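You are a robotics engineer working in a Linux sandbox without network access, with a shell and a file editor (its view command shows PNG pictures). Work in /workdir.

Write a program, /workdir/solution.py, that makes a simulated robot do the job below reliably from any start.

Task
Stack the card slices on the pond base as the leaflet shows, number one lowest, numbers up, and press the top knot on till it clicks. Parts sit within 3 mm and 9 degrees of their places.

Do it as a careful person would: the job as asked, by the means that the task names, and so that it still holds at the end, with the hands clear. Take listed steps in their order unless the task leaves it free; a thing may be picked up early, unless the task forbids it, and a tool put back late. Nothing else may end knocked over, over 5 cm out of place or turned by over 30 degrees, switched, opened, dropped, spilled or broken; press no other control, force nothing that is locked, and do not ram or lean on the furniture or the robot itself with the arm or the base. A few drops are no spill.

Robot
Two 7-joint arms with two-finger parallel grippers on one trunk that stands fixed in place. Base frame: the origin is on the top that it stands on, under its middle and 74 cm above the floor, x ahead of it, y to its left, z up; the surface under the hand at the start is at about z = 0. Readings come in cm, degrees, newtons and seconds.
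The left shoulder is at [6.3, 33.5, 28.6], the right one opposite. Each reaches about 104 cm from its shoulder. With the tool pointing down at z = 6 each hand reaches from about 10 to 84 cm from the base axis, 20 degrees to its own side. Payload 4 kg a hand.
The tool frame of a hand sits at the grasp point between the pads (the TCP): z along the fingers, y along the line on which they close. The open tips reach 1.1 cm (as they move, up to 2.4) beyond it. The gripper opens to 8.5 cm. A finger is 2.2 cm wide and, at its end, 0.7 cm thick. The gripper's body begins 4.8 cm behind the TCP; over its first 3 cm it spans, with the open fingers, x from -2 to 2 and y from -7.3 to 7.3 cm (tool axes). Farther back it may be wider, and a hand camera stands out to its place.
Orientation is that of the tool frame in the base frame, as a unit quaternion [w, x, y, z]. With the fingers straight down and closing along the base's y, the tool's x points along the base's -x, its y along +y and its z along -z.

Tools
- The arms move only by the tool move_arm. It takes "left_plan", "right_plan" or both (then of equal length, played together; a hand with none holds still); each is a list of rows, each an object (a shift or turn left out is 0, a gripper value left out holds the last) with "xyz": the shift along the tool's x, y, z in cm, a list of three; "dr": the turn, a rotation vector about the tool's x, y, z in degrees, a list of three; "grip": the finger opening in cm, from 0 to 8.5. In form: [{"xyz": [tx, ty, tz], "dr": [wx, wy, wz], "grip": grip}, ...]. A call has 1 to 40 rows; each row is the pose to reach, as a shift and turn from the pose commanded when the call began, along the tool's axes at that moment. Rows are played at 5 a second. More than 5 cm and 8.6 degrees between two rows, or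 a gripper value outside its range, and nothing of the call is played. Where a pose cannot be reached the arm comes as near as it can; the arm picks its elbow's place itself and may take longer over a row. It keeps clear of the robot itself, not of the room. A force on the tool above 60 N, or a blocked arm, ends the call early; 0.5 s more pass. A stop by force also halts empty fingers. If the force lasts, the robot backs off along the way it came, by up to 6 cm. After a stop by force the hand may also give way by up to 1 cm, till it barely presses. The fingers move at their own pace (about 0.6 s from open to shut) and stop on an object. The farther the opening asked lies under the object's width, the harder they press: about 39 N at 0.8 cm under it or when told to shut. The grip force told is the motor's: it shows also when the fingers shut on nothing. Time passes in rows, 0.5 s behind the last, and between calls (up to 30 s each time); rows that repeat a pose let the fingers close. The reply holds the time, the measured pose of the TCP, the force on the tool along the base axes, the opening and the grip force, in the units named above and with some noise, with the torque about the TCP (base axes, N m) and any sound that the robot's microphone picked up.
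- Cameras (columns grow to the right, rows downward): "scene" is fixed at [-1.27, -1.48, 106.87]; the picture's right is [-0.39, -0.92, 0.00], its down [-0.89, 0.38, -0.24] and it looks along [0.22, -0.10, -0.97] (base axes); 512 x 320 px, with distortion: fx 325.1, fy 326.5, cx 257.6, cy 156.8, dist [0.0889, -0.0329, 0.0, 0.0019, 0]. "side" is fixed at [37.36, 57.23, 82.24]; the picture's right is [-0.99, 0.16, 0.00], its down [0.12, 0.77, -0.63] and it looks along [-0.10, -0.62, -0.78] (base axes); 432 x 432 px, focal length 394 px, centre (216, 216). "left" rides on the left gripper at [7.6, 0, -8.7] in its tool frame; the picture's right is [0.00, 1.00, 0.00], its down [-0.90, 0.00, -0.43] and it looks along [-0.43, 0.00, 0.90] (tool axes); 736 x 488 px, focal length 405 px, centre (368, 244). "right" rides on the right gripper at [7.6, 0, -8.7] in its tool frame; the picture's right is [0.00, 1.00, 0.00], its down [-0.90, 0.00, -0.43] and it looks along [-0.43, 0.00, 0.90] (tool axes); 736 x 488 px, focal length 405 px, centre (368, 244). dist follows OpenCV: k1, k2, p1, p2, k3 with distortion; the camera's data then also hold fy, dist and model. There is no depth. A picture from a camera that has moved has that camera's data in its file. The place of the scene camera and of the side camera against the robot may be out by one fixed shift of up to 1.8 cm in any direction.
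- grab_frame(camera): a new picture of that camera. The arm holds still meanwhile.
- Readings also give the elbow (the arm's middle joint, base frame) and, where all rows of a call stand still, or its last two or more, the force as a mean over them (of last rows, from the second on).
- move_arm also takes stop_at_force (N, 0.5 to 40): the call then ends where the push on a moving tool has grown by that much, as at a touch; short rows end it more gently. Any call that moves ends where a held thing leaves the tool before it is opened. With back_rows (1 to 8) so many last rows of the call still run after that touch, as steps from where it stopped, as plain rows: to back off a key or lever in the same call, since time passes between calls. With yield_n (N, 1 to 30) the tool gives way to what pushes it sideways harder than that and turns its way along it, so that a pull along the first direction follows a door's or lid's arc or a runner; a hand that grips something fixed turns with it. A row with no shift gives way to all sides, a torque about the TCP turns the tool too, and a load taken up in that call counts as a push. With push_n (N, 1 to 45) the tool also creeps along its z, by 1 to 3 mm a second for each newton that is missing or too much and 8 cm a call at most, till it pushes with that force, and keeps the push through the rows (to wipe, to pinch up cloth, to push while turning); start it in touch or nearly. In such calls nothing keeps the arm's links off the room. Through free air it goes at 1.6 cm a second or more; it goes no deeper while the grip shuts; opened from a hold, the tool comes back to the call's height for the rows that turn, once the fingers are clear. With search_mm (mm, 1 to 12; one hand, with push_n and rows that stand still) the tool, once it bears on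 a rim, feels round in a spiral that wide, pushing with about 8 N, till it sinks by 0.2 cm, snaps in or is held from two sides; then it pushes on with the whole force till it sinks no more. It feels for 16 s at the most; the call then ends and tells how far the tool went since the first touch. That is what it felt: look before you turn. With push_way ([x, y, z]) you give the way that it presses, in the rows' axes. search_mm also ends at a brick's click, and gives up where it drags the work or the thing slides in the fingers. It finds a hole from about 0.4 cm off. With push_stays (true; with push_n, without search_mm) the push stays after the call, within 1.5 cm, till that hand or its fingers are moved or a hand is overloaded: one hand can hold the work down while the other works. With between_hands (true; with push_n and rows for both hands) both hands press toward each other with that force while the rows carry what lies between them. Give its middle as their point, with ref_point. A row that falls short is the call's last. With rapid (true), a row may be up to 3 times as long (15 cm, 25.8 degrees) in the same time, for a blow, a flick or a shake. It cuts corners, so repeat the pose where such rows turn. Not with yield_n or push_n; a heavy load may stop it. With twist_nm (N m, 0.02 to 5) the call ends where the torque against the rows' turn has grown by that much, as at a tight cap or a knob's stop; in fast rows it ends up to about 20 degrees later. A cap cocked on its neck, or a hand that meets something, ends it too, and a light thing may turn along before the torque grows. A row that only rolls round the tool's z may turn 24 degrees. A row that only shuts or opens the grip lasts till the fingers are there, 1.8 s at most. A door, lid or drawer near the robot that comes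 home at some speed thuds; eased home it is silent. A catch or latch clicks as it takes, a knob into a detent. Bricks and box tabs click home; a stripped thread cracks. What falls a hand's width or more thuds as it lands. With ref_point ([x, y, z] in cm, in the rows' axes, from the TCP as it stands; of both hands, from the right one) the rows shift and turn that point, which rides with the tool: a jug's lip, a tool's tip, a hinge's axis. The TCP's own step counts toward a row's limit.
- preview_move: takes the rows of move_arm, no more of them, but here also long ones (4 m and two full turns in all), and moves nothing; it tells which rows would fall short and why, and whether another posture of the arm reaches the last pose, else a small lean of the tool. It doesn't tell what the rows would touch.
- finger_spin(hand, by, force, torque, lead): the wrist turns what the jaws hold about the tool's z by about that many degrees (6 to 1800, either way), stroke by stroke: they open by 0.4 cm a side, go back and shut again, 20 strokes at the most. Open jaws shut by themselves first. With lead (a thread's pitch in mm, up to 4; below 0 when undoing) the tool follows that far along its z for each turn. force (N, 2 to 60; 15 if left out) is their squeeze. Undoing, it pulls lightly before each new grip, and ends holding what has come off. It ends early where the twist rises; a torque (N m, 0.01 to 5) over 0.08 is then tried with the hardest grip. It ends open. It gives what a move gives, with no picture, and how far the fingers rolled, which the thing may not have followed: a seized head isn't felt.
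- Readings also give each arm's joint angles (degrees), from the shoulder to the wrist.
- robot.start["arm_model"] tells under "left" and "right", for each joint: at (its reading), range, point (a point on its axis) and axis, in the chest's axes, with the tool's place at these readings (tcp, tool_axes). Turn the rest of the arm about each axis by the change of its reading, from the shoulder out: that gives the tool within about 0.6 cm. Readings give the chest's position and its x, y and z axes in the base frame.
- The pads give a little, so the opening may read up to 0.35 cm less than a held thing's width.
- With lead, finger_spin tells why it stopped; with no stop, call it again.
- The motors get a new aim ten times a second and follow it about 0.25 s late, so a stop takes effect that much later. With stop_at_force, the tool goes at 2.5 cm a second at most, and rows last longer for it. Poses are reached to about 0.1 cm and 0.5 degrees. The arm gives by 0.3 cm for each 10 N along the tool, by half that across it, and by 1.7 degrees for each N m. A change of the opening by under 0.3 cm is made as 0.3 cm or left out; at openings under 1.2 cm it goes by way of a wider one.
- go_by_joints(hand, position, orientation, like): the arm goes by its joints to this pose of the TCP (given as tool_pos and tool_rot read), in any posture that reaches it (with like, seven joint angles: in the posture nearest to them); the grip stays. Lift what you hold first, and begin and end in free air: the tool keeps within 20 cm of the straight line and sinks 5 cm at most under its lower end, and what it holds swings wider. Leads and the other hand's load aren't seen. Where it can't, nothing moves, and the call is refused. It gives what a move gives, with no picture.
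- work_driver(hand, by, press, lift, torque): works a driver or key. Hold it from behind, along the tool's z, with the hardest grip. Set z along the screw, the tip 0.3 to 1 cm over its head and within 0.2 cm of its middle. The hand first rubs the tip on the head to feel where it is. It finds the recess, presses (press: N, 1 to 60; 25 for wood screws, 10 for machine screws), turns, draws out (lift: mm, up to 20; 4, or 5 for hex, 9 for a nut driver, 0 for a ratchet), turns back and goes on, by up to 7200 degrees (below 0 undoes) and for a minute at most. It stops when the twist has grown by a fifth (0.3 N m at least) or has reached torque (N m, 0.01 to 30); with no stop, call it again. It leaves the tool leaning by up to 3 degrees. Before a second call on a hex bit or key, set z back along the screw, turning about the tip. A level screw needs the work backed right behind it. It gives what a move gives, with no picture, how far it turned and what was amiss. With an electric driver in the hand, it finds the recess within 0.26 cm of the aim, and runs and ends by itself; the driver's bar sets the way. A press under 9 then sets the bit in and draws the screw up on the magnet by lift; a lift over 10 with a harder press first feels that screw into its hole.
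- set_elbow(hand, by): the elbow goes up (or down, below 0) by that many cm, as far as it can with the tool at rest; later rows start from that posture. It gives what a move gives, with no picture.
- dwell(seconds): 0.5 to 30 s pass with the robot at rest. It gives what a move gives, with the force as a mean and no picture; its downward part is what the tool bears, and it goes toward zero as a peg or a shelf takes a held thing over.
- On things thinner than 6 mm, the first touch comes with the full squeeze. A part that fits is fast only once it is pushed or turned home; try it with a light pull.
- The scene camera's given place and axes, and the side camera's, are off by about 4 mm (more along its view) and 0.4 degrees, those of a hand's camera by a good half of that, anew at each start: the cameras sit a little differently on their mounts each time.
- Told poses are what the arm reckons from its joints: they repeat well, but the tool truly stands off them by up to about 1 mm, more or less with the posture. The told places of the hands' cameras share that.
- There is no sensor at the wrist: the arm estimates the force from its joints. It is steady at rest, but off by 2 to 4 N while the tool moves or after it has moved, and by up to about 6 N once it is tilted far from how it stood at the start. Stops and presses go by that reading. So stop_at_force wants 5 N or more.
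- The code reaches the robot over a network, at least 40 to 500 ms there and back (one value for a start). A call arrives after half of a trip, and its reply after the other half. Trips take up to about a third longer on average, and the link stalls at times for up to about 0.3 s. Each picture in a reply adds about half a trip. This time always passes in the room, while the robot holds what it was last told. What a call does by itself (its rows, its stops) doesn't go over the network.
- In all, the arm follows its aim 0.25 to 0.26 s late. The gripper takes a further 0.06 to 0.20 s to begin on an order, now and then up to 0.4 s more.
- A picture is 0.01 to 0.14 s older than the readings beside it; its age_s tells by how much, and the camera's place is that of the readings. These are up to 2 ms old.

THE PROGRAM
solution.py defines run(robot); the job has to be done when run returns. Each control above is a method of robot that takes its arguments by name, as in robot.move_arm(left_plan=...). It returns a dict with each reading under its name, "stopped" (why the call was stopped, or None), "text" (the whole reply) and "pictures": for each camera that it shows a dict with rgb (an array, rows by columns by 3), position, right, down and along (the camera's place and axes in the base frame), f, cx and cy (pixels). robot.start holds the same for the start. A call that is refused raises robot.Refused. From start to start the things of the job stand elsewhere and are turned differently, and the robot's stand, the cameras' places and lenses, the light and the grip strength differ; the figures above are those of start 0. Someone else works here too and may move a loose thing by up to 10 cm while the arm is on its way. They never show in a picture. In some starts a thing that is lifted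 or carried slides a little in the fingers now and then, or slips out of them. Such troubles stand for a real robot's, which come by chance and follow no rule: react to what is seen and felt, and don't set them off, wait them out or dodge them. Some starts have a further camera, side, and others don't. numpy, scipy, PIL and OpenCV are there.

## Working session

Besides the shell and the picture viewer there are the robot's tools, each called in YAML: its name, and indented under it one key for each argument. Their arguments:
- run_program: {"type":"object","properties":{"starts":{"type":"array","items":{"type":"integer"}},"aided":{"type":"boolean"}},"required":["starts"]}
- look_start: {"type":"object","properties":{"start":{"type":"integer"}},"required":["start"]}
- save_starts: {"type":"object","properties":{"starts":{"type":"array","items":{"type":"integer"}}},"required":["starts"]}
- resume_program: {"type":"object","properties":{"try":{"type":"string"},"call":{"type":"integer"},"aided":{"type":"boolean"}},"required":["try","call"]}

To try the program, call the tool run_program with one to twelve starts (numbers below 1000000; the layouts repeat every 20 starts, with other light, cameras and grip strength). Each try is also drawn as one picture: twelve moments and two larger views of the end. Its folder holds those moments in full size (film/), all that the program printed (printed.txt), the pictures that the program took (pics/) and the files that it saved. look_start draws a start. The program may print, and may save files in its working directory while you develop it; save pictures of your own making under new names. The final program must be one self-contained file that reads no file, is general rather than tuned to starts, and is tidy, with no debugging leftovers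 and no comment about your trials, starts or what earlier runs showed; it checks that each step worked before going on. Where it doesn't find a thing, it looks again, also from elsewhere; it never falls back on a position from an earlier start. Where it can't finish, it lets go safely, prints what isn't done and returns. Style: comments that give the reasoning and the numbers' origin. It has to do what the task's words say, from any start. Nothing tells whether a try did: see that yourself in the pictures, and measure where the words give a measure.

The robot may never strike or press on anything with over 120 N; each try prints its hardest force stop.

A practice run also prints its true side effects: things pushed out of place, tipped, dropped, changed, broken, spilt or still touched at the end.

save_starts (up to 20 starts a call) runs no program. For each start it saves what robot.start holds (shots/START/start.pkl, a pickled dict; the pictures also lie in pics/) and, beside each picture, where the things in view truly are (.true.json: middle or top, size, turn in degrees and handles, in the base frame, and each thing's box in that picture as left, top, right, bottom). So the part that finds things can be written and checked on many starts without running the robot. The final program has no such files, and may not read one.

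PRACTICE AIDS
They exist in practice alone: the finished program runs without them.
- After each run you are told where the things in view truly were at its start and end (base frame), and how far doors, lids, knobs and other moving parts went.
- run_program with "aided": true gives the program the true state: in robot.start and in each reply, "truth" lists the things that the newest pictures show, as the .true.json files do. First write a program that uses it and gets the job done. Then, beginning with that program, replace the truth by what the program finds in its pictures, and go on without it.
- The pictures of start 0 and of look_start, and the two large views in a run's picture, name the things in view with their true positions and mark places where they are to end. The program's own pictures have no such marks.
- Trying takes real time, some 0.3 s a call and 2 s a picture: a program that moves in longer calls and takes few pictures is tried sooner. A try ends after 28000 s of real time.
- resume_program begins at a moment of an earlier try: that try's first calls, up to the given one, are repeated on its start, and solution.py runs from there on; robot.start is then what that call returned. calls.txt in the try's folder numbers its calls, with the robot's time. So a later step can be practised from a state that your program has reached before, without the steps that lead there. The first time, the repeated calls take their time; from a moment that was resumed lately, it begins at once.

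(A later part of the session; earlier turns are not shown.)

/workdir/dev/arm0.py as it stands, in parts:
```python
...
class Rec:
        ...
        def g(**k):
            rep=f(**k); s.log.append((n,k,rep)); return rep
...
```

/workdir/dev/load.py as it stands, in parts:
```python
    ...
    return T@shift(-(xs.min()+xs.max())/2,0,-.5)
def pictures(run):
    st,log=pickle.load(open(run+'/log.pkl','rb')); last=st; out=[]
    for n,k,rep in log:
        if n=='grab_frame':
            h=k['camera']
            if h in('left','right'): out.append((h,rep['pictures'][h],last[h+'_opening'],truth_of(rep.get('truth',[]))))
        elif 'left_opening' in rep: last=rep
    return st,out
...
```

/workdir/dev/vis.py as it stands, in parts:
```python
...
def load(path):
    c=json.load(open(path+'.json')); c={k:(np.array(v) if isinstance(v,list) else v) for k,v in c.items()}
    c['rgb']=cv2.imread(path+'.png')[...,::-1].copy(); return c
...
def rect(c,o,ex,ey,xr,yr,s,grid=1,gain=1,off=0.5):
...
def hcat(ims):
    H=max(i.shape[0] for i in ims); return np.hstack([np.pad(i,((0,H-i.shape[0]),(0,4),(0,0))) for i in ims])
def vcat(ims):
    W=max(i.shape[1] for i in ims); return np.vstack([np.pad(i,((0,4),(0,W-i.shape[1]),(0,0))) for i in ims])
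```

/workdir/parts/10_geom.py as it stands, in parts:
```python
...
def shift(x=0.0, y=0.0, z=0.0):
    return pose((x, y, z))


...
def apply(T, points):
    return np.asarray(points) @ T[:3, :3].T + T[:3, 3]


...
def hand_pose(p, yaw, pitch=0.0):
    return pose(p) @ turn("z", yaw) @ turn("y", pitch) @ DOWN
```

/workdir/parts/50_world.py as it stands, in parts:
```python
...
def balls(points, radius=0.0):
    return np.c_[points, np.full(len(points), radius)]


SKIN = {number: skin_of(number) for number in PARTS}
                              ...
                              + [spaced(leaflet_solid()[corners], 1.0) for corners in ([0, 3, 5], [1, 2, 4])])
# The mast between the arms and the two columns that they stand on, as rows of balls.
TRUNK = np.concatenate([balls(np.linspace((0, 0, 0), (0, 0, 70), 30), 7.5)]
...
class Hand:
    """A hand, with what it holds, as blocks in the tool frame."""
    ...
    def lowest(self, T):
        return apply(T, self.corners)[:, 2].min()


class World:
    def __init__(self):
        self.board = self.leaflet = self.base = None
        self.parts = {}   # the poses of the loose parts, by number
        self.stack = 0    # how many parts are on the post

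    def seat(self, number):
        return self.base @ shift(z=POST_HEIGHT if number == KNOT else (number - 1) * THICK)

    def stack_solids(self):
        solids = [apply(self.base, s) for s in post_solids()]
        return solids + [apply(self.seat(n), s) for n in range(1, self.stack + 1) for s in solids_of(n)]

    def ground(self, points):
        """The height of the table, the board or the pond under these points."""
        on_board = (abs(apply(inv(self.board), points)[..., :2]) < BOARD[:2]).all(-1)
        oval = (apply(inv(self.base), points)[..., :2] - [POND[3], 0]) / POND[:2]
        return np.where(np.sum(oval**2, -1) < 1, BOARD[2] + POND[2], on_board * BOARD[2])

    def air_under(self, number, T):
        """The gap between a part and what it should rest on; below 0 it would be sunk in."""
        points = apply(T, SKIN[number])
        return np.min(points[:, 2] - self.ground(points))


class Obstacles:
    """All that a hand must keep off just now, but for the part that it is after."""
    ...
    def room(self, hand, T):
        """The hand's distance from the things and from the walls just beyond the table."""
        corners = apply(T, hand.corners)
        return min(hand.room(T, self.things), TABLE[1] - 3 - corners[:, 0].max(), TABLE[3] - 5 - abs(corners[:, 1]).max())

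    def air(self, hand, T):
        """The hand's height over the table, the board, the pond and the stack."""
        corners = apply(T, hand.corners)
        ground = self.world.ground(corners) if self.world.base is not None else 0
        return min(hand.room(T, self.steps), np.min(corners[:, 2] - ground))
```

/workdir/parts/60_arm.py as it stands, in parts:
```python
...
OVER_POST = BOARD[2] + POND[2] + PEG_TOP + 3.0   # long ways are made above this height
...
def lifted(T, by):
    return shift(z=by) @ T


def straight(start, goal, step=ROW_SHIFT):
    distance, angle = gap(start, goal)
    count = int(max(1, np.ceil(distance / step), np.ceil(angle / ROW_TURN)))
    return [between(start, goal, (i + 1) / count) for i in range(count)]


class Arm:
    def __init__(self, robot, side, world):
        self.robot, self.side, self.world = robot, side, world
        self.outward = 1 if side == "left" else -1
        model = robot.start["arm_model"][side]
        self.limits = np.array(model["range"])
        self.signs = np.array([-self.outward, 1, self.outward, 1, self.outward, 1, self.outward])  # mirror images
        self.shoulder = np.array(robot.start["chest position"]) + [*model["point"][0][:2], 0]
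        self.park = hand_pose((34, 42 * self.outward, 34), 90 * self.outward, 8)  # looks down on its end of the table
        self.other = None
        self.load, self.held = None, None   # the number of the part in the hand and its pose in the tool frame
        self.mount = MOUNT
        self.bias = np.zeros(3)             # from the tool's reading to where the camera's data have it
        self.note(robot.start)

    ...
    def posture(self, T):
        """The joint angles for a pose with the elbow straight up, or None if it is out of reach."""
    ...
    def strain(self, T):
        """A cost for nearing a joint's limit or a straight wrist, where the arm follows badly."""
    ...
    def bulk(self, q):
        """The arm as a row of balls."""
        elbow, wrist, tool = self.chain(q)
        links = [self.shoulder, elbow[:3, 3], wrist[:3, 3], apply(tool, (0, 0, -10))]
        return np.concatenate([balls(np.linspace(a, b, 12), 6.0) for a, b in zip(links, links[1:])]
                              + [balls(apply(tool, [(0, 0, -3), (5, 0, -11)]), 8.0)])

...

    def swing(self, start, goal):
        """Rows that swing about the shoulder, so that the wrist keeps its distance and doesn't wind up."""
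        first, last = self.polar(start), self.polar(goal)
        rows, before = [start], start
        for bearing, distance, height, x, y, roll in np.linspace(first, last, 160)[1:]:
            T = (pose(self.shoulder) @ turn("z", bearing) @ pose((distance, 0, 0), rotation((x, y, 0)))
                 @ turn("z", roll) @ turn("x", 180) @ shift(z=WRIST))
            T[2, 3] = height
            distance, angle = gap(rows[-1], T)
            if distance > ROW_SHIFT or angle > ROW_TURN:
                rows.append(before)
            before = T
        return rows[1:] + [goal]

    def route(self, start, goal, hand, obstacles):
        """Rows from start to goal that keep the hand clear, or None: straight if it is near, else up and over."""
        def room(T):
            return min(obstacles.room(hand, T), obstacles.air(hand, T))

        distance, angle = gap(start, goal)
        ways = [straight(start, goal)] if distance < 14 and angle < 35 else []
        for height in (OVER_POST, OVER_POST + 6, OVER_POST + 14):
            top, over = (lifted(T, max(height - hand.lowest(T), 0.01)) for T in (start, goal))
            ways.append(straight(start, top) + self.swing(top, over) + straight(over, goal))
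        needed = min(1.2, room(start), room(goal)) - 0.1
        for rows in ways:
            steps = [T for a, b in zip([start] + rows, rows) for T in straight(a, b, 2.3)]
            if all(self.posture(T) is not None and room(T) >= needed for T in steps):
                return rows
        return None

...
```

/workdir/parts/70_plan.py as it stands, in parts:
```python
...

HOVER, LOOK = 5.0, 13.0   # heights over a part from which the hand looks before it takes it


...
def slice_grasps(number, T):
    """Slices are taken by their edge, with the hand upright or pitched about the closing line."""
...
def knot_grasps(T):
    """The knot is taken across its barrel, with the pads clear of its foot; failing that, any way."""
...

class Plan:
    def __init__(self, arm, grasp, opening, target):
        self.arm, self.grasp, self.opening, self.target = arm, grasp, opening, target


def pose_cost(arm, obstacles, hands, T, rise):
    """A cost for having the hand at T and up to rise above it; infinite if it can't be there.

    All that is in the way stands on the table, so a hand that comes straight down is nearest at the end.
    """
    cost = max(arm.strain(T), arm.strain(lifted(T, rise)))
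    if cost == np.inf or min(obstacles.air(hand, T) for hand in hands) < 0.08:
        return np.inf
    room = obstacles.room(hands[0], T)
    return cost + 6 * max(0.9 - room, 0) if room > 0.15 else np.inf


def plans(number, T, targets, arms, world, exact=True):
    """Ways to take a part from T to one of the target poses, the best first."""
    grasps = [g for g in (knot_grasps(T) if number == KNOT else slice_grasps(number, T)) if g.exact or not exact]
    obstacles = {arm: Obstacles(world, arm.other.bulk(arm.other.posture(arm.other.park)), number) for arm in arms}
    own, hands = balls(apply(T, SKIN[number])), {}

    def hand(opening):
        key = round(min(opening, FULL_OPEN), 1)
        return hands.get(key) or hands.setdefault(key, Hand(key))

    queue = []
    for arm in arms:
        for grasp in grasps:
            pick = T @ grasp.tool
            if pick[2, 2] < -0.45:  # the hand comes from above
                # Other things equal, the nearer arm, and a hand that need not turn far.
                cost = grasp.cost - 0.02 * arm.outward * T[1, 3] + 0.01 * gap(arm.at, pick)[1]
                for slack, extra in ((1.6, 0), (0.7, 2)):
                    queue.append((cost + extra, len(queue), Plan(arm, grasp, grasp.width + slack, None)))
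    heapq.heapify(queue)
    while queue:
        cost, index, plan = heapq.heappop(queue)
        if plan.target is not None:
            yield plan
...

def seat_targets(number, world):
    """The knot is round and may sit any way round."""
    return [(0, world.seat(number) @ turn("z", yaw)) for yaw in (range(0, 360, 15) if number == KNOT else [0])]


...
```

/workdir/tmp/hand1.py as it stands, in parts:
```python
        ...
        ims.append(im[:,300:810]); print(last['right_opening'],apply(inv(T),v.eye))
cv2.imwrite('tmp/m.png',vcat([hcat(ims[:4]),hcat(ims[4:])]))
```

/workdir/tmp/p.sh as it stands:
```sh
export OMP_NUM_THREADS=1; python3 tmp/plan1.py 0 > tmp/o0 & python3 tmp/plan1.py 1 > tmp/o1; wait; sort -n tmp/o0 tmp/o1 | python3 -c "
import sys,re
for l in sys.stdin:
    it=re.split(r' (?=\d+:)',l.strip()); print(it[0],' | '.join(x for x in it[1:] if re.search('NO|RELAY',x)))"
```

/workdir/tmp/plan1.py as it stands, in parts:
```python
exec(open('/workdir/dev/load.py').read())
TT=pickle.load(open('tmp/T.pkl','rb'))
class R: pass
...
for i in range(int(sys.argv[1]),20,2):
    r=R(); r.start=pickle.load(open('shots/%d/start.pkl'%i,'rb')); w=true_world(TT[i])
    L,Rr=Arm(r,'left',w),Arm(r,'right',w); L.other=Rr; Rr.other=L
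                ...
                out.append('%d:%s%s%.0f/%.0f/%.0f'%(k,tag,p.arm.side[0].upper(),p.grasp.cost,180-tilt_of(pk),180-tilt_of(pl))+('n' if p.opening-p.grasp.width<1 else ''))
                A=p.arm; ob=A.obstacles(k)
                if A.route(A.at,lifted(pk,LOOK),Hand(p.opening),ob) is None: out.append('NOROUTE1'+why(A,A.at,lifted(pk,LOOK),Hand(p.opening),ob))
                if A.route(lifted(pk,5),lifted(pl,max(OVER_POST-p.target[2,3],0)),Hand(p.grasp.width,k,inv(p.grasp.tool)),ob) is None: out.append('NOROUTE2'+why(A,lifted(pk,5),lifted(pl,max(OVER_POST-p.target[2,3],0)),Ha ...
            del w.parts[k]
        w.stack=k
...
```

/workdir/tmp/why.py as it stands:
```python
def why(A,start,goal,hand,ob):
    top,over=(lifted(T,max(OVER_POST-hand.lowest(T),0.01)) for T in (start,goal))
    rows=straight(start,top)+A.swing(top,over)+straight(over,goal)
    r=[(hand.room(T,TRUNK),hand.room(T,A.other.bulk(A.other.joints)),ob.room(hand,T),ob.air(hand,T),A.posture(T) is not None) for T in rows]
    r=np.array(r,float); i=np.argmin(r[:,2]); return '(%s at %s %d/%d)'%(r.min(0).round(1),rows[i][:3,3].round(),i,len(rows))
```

```bash
cd /workdir && python3 - <<'EOF'
s=open('parts/60_arm.py').read()
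s=s.replace('''self.park = hand_pose((34, 42 * self.outward, 34), 90 * self.outward, 8)  # looks down on its end of the table''','''self.park = hand_pose((42, 50 * self.outward, 42), 160 * self.outward)  # out of the other arm's way''')
s=s.replace('''    def swing(self, start, goal):''','''    def swing(self, start, goal, bulge):''')
s=s.replace('''        for bearing, distance, height, x, y, roll in np.linspace(first, last, 160)[1:]:
''','''        for share in np.linspace(0, 1, 160)[1:]:
            bearing, distance, height, x, y, roll = first + share * (last - first)
            distance += bulge * np.sin(np.pi * share)
''')
s=s.replace('''        for height in (OVER_POST, OVER_POST + 6, OVER_POST + 14):
            top, over = (lifted(T, max(height - hand.lowest(T), 0.01)) for T in (start, goal))
            ways.append(straight(start, top) + self.swing(top, over) + straight(over, goal))
        needed = min(1.2, room(start), room(goal)) - 0.1
        for rows in ways:
''','''        for extra, bulge in ((0, 0), (0, 7), (0, -7), (6, 0), (14, 0), (14, 7), (14, -7)):
            top, over = (lifted(T, max(OVER_POST + extra - hand.lowest(T), 0.01)) for T in (start, goal))
            ways.append(straight(start, top) + self.swing(top, over, bulge) + straight(over, goal))
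        needed = min(1.0, 0.7 * room(start), 0.7 * room(goal)) - 0.05
        for rows in ways:
''')
open('parts/60_arm.py','w').write(s)
EOF
sed -i 's/A.swing(top,over)/A.swing(top,over,0)/' tmp/why.py; bash tmp/p.sh
```

```text
0 8:R1/10/10 NOROUTE1([ 2.  -1.8 -1.8  2.   1. ] at [18. 32. 21.] 25/28) NOROUTE2([ 1.8 -1.8 -1.8  2.   1. ] at [18. 32. 22.] 3/37)
1 
2 8:R0/0/0 NOROUTE1([ 2.  -0.7 -0.7  2.   1. ] at [22. 32. 21.] 25/28) NOROUTE2([ 2.  -0.8 -0.8  2.   1. ] at [22. 32. 22.] 2/10) | 10:L1/20/20 NOROUTE2([1.  0.5 0.5 2.  1. ] at [ 12. -23.  15.] 1/13)
3 
4 3:L1/20/20 NOROUTE1([2. 2. 2. 2. 0.] at [42. 50. 42.] 0/24) NOROUTE2([2. 2. 2. 2. 0.] at [ 27. -23.  13.] 0/8) | 8:R0/0/0 NOROUTE1([ 2.  -1.9 -1.9  2.   1. ] at [20. 33. 21.] 25/28) NOROUTE2([ 2.  -2.2 -2.2  2.   1. ] at [20. 33. 22.] 3/14) | 13:RELAYR6/0/2 14s
5 8:RELAYL2/40/40 | 13:RELAYL6/0/35 21s
6 10:L3/35/50 NOROUTE2([1.  0.5 0.5 2.  1. ] at [ 12. -20.  23.] 3/14)
7 10:L2/23/30 NOROUTE1([ 2.  -0.2 -0.2  2.   1. ] at [ 16. -18.  22.] 21/24) NOROUTE2([ 2.  -0.2 -0.2  2.   1. ] at [ 16. -18.  23.] 3/14) | 13:RELAYR6/0/16 NOROUTE1([ 2.  2. -1.  2.  0.] at [ 61. -14.  30.] 13/26) NOROUTE2([1.6 0.3 0.3 2.  0. ] at [22. 32. 22.] 10/12) 11s
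8 3:L1/20/20 NOROUTE1([2. 2. 2. 2. 0.] at [42. 50. 42.] 0/24) NOROUTE2([2. 2. 2. 2. 0.] at [ 27. -23.  13.] 0/8) | 8:R0/0/0 NOROUTE1([2.  0.5 0.5 2.  1. ] at [24. 32. 21.] 24/27) NOROUTE2([2.  0.3 0.3 2.  1. ] at [24. 32. 22.] 3/14)
9 
10 2:RELAYR10/53/50n
11 10:R1/20/20 NOROUTE1([0.7 2.  0.7 2.  1. ] at [10. -8. 18.] 16/18) NOROUTE2([0.5 2.  0.5 2.  1. ] at [13. -6. 22.] 5/28)
12 
13 
14 
15 6:RELAYR8/52/50n | 10:L0/0/0 NOROUTE1([ 2. -1. -1.  2.  1.] at [ 17. -23.  21.] 22/25) NOROUTE2([ 2.  -1.2 -1.2  2.   1. ] at [ 17. -23.  22.] 2/13)
16 13:RELAYR7/0/2 12s
17 13:RELAYR10/0/34 10s
18 13:L2/2/90 NOROUTE1([ 2.  2. -1.  2.  0.] at [61. 11. 30.] 12/24) NOROUTE2([2. 2. 2. 2. 0.] at [ 50. -23.  11.] 0/41) 8s
19 10:L1/20/20 NOROUTE2([ 2.  -0.5 -0.5  2.   1. ] at [ 15. -28.  22.] 3/15)
```

```bash
cd /workdir && cat > tmp/wall.py <<'EOF'
exec(open('/workdir/dev/load.py').read())
TT=pickle.load(open('tmp/T.pkl','rb'))
ims=[]
for i in range(20):
    s=pickle.load(open('shots/%d/start.pkl'%i,'rb')); c=s['pictures']['scene']
    c={k:(np.array(v) if isinstance(v,list) else v) for k,v in c.items()}
    im=rect(c,(0,0,0),(0,-1,0),(1,0,0),(-90,90),(-20,100),2.6,grid=20)
    cv2.putText(im,'%d %s'%(i,TT[i]['P']['centre'][:2]),(100,300),0,.5,(255,0,0),1); ims.append(im)
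cv2.imwrite('tmp/m.png',vcat([hcat(ims[i:i+4]) for i in range(0,20,4)]))
EOF
python3 tmp/wall.py
```

```text
(no output)
```

View /workdir/tmp/m.png

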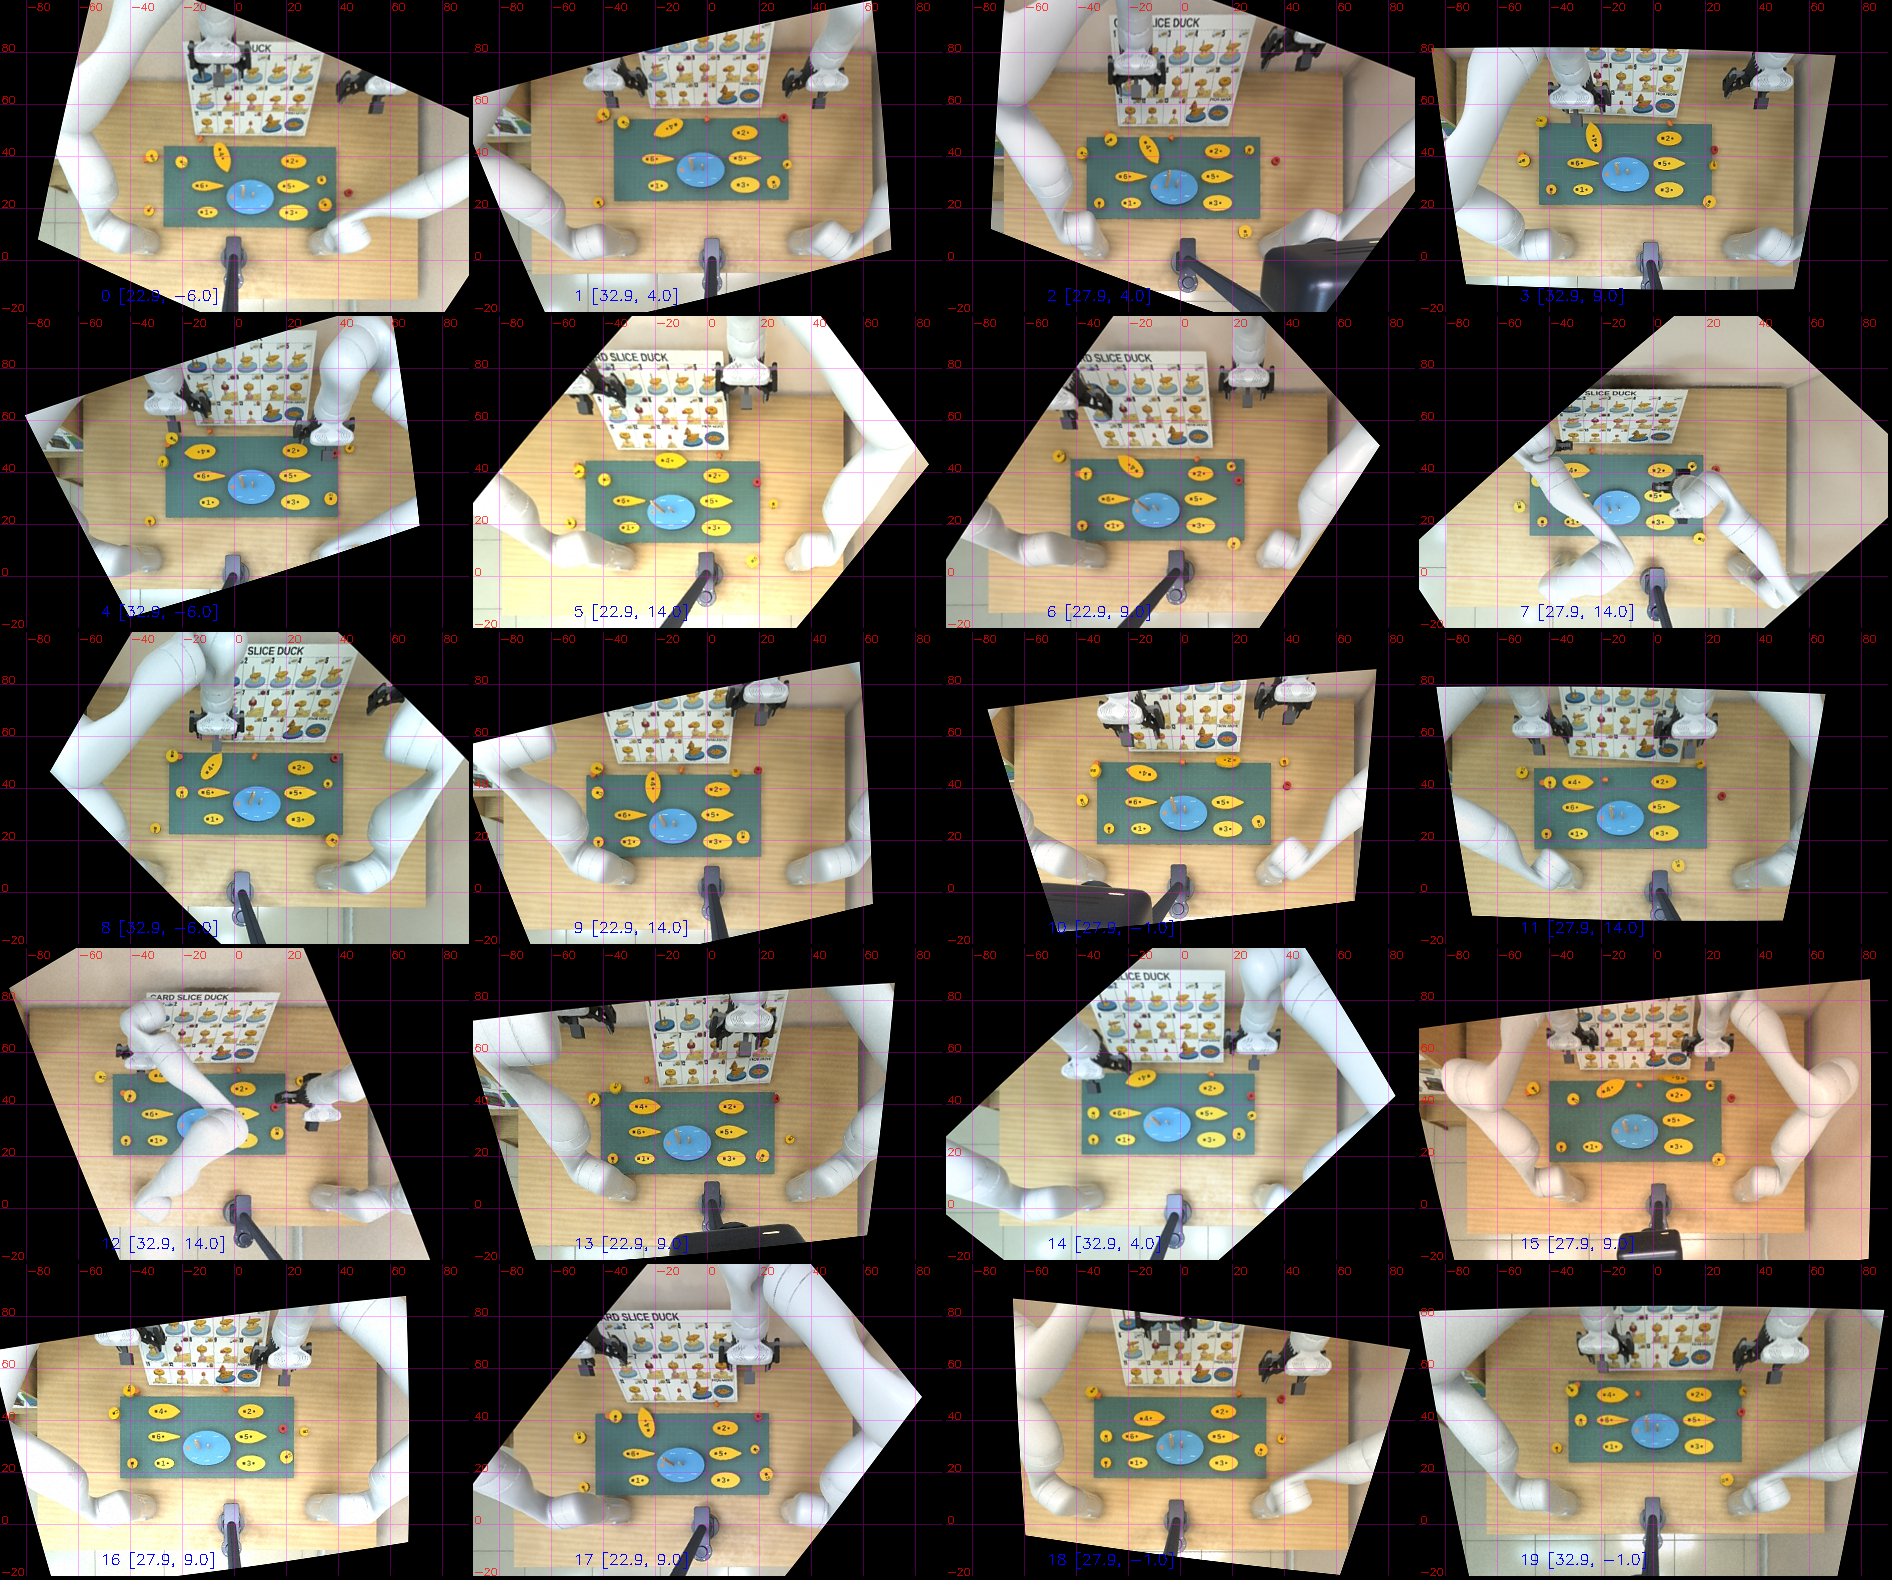

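```bash
cd /workdir
python3 - <<'EOF'
s=open('parts/60_arm.py').read()
s=s.replace('''self.park = hand_pose((42, 50 * self.outward, 42), 160 * self.outward)  # out of the other arm's way''','''self.park = hand_pose((35, 45 * self.outward, 42), 120 * self.outward)  # the upper arm stands upright there''')
open('parts/60_arm.py','w').write(s)
s=open('parts/50_world.py').read()
s=s.replace('''        corners = apply(T, hand.corners)
        return min(hand.room(T, self.things), TABLE[1] - 3 - corners[:, 0].max(), TABLE[3] - 5 - abs(corners[:, 1]).max())
''','''        room = hand.room(T, self.things)
        if self.world.base is None:
            return room
        corners = apply(inv(self.world.board) @ T, hand.corners)
        return min(room, WALL_BEHIND - corners[:, 0].max(), WALL_RIGHT + corners[:, 1].min())
''')
s=s.replace('''# The mast between''','''WALL_BEHIND, WALL_RIGHT = 40.0, 67.0  # from the board's middle
# The mast between''')
open('parts/50_world.py','w').write(s)

s=open('parts/70_plan.py').read()
a=s.index('class Plan:'); b=s.index('def seat_targets')
s=s[:a]+'''class Plan:
    def __init__(self, arm, grasp, opening):
        self.arm, self.grasp, self.opening, self.target = arm, grasp, opening, None


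def backed(T, by):
    return T @ shift(z=-by)


def over_post(T, target):
    """The hand's pose T, lifted till a part that it holds at the target pose is higher than the post."""
    return lifted(T, max(OVER_POST - target[2, 3], 0))


def pose_cost(arm, obstacles, hands, T, others):
    """A cost for having the hand at T and at the other poses on its way; infinite if it can't be there."""
    cost = max(arm.strain(P) for P in [T] + others)
    if cost == np.inf or min(obstacles.air(hand, T) for hand in hands) < 0.08:
        return np.inf
    room = min(obstacles.room(hands[0], P) for P in [T] + others)
    return cost + 6 * max(0.9 - room, 0) if room > 0.15 else np.inf


def pick_cost(plan, number, T, obstacles):
    pick, hands = T @ plan.grasp.tool, (hand_of(plan.opening), hand_of(plan.grasp.width))
    cost = pose_cost(plan.arm, obstacles, hands, pick, [backed(pick, HOVER), backed(pick, LOOK), lifted(pick, LOOK)])
    return cost if cost < np.inf and hands[0].room(pick, balls(apply(T, SKIN[number]))) > 0.15 else np.inf


def best_target(arm, obstacles, grasp, targets):
    """The cost and pose of the best of the targets, each (cost, pose), for a part held like this."""
    best, hands = (np.inf, None), (hand_of(grasp.width + RELEASE), hand_of(grasp.width))
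    for cost, T in targets:
        if cost < best[0]:
            cost += pose_cost(arm, obstacles, hands, T @ grasp.tool, [over_post(T @ grasp.tool, T)])
            if cost < best[0]:
                best = (cost, T)
    return best


def plans(number, T, targets, arms, world, exact=True):
    """Ways to take a part from T to one of the target poses, the best first."""
    grasps = [g for g in (knot_grasps(T) if number == KNOT else slice_grasps(number, T)) if g.exact or not exact]
    obstacles = {arm: Obstacles(world, arm.other.bulk(arm.other.posture(arm.other.park)), number) for arm in arms}
    queue = []
    for arm in arms:
        for grasp in grasps:
            pick = T @ grasp.tool
            if pick[2, 2] < -0.45:  # the hand comes from above
                # Other things equal, the nearer arm, and a hand that need not turn far.
                cost = grasp.cost - 0.03 * arm.outward * T[1, 3] + 0.005 * gap(arm.at, pick)[1]
                for slack, extra in ((1.6, 0), (0.7, 2)):
                    queue.append((cost + extra, len(queue), Plan(arm, grasp, min(grasp.width + slack, FULL_OPEN))))
    heapq.heapify(queue)
    while queue:  # the costs that take long to work out are added only to plans that still lead
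        cost, index, plan = heapq.heappop(queue)
        arm, grasp = plan.arm, plan.grasp
        if plan.target is None:
            cost += pick_cost(plan, number, T, obstacles[arm])
            if cost < np.inf:
                extra, plan.target = best_target(arm, obstacles[arm], grasp, targets)
                if plan.target is not None:
                    heapq.heappush(queue, (cost + extra, index, plan))
            continue
        pick, place = T @ grasp.tool, over_post(plan.target @ grasp.tool, plan.target)
        there = arm.route(arm.at, backed(pick, LOOK), hand_of(max(plan.opening, arm.opening)), obstacles[arm])
        on = there and arm.route(lifted(pick, HOVER), place, Hand(grasp.width, number, inv(grasp.tool)), obstacles[arm])
        if on:
            plan.way = there + straight(there[-1], pick) + on + straight(place, plan.target @ grasp.tool)
            yield plan


'''+s[b:]
s=s.replace('''HOVER, LOOK = 5.0, 13.0   # heights over a part from which the hand looks before it takes it
''','''HOVER, LOOK = 5.0, 13.0   # distances from which the hand looks at a part before it takes it
RELEASE = 0.9             # how much wider than a part the fingers open to let it go
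''')
s=s.replace('''        self.arm, self.grasp, self.opening, self.target = arm, grasp, opening, None
''','''        self.arm, self.grasp, self.opening = arm, grasp, opening
        self.target = self.way = None
''')
open('parts/70_plan.py','w').write(s)
s=open('parts/50_world.py').read()
s=s.replace('''class World:''','''EMPTY_HANDS = [Hand(opening) for opening in np.arange(0, FULL_OPEN + 0.05, 0.1)]


def hand_of(opening):
    return EMPTY_HANDS[int(round(10 * np.clip(opening, 0, FULL_OPEN)))]


class World:''')
open('parts/50_world.py','w').write(s)
s=open('tmp/plan1.py').read()
a=s.index("                A=p.arm;"); b=s.index("            del w.parts")
s=s[:a]+s[b:]
open('tmp/plan1.py','w').write(s)
EOF
bash tmp/p.sh >/dev/null; sort -n tmp/o0 tmp/o1
```

```text
0 1:L2/30/30 2:R1/10/10 3:R5/40/40 4:L1/10/10 5:L2/0/0 6:L1/10/10 7:R1/20/20 8:L2/30/30 9:L0/0/0 10:R2/30/30 11:L0/0/0 12:R1/10/10 13:L3/8/80 10s
1 1:L2/30/30 2:R1/10/10 3:R1/10/10 4:L1/10/10 5:R1/10/10 6:L1/10/10 7:R1/20/20 8:L1/20/20 9:L0/0/0 10:R1/10/10 11:L0/0/0 12:R0/0/0 13:L2/0/90 8s
2 1:L2/30/30 2:R1/10/10 3:L1/20/20 4:L1/10/10 5:L1/10/10 6:L1/10/10 7:R1/20/20 8:R0/0/0 9:L0/0/0 10:R2/40/40 11:L0/14/0 12:R0/0/0 13:L2/0/90 8s
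3 1:L2/30/30 2:R4/30/30 3:L1/20/20 4:L1/10/10 5:L1/10/10 6:L1/10/10 7:R1/21/20 8:L1/20/20 9:L0/0/0 10:R1/20/20 11:L1/19/10 12:R0/29/0 13:R2/0/90 11s
4 1:L2/30/30 2:R1/10/10 3:R5/40/40 4:L1/10/10 5:R1/10/10 6:L1/10/10 7:R1/20/20 8:R0/0/0 9:L0/0/0 10:R1/10/10 11:L0/19/0 12:R0/0/0 13:RELAYR6/0/2 16s
5 1:RELAYR9/30/30 2:R1/10/10 3:L1/20/20 4:L1/10/10 5:L1/10/10 6:R1/10/10 7:R1/20/20 8:L1/10/10 9:L1/13/10 10:L0/0/0 11:L0/0/0 12:R1/20/20 13:RELAYL6/0/35 36s
6 1:L2/30/30 2:L3/20/20 3:L1/20/20 4:L1/10/10 5:L1/10/10 6:L1/20/20 7:R1/20/20 8:L2/40/40 9:L0/0/0 10:L3/35/50 11:L0/0/0 12:R0/0/0 13:L2/0/90 14s
7 1:R1/10/10 2:R1/10/10 3:L1/20/20 4:L1/10/10 5:L1/10/10 6:L1/20/20 7:R1/20/20 8:L1/20/20 9:L0/0/0 10:R2/24/40 11:L1/10/10 12:R0/0/0 13:NONE 12s
8 1:L2/30/30 2:R1/10/10 3:R5/40/40 4:L1/10/10 5:R1/10/10 6:L1/10/10 7:R1/20/20 8:L1/20/20 9:L0/0/0 10:R2/32/40 11:L0/0/0 12:R0/0/0 13:R2/0/90 10s
9 1:R4/30/30 2:R1/10/10 3:L1/20/20 4:R1/10/10 5:L1/10/10 6:R1/10/10 7:R1/9/20 8:L2/30/30 9:L0/12/0 10:R1/10/10 11:L0/0/0 12:R1/9/20 13:R2/8/80 8s
10 1:L2/30/30 2:RELAYR10/53/50n 3:L3/20/20 4:L1/10/10 5:L1/10/10 6:L1/10/10 7:R1/20/20 8:R0/0/0 9:L0/21/0 10:R1/20/20 11:L1/10/10 12:R0/0/0 13:L2/0/90 20s
11 1:R1/10/10 2:R1/10/10 3:L1/20/20 4:L1/10/10 5:L1/10/10 6:L1/20/20 7:R1/20/20 8:L1/20/20 9:L0/0/0 10:R2/30/30 11:L0/0/0 12:R1/14/10 13:L2/0/90 7s
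12 1:L2/30/30 2:R1/10/10 3:L1/20/20 4:L1/10/10 5:L1/10/10 6:L1/10/10 7:R1/20/20 8:L1/10/10 9:L0/0/0 10:R1/10/10 11:L0/0/0 12:R0/0/0 13:L3/2/90 7s
13 1:L2/30/30 2:R1/10/10 3:L1/20/20 4:L1/10/10 5:L1/10/10 6:L1/20/20 7:R1/16/20 8:L2/40/40 9:L1/13/10 10:L0/0/0 11:L0/15/0 12:R1/20/20 13:R4/58/30 8s
14 1:L2/30/30 2:R1/10/10 3:R1/10/10 4:L1/10/10 5:R1/10/10 6:L1/10/10 7:R1/20/20 8:L1/20/20 9:L0/0/0 10:R1/10/10 11:L0/0/0 12:R0/0/0 13:R2/0/90 9s
15 1:L2/30/30 2:R1/10/10n 3:L1/20/20 4:L1/10/10 5:L1/10/10 6:RELAYR8/52/50n 7:R1/20/20 8:L2/30/30 9:L0/0/0 10:L1/10/10 11:L0/0/0 12:R0/0/0 13:R2/10/80 19s
16 1:L2/30/30 2:R1/10/10 3:L1/20/20 4:L1/10/10 5:L1/10/10 6:L1/10/10 7:R1/20/20 8:L2/30/30 9:L1/14/10 10:L0/0/0 11:L1/9/10 12:R1/10/10 13:RELAYR7/0/2 11s
17 1:L2/30/30 2:R1/10/10 3:L1/20/20 4:L1/10/10 5:L1/10/10 6:L1/20/20 7:R1/20/20 8:L2/30/30 9:L0/0/0 10:L0/0/0 11:L0/0/0 12:R1/10/10 13:RELAYR10/0/34 13s
18 1:L2/30/30 2:R1/10/10 3:L3/20/20 4:L1/10/10 5:L1/10/10 6:L1/10/10 7:R1/20/20 8:R0/0/0 9:L0/14/0 10:R1/20/20 11:L1/10/10 12:R1/10/10 13:RELAYR3/12/10 14s
19 1:L2/30/30 2:R1/10/10 3:R2/0/0 4:L1/10/10 5:R1/10/10 6:L1/10/10 7:R1/20/20 8:L1/20/20 9:L0/0/0 10:L1/20/20 11:L0/0/0 12:R1/23/10 13:L2/2/90 10s
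```

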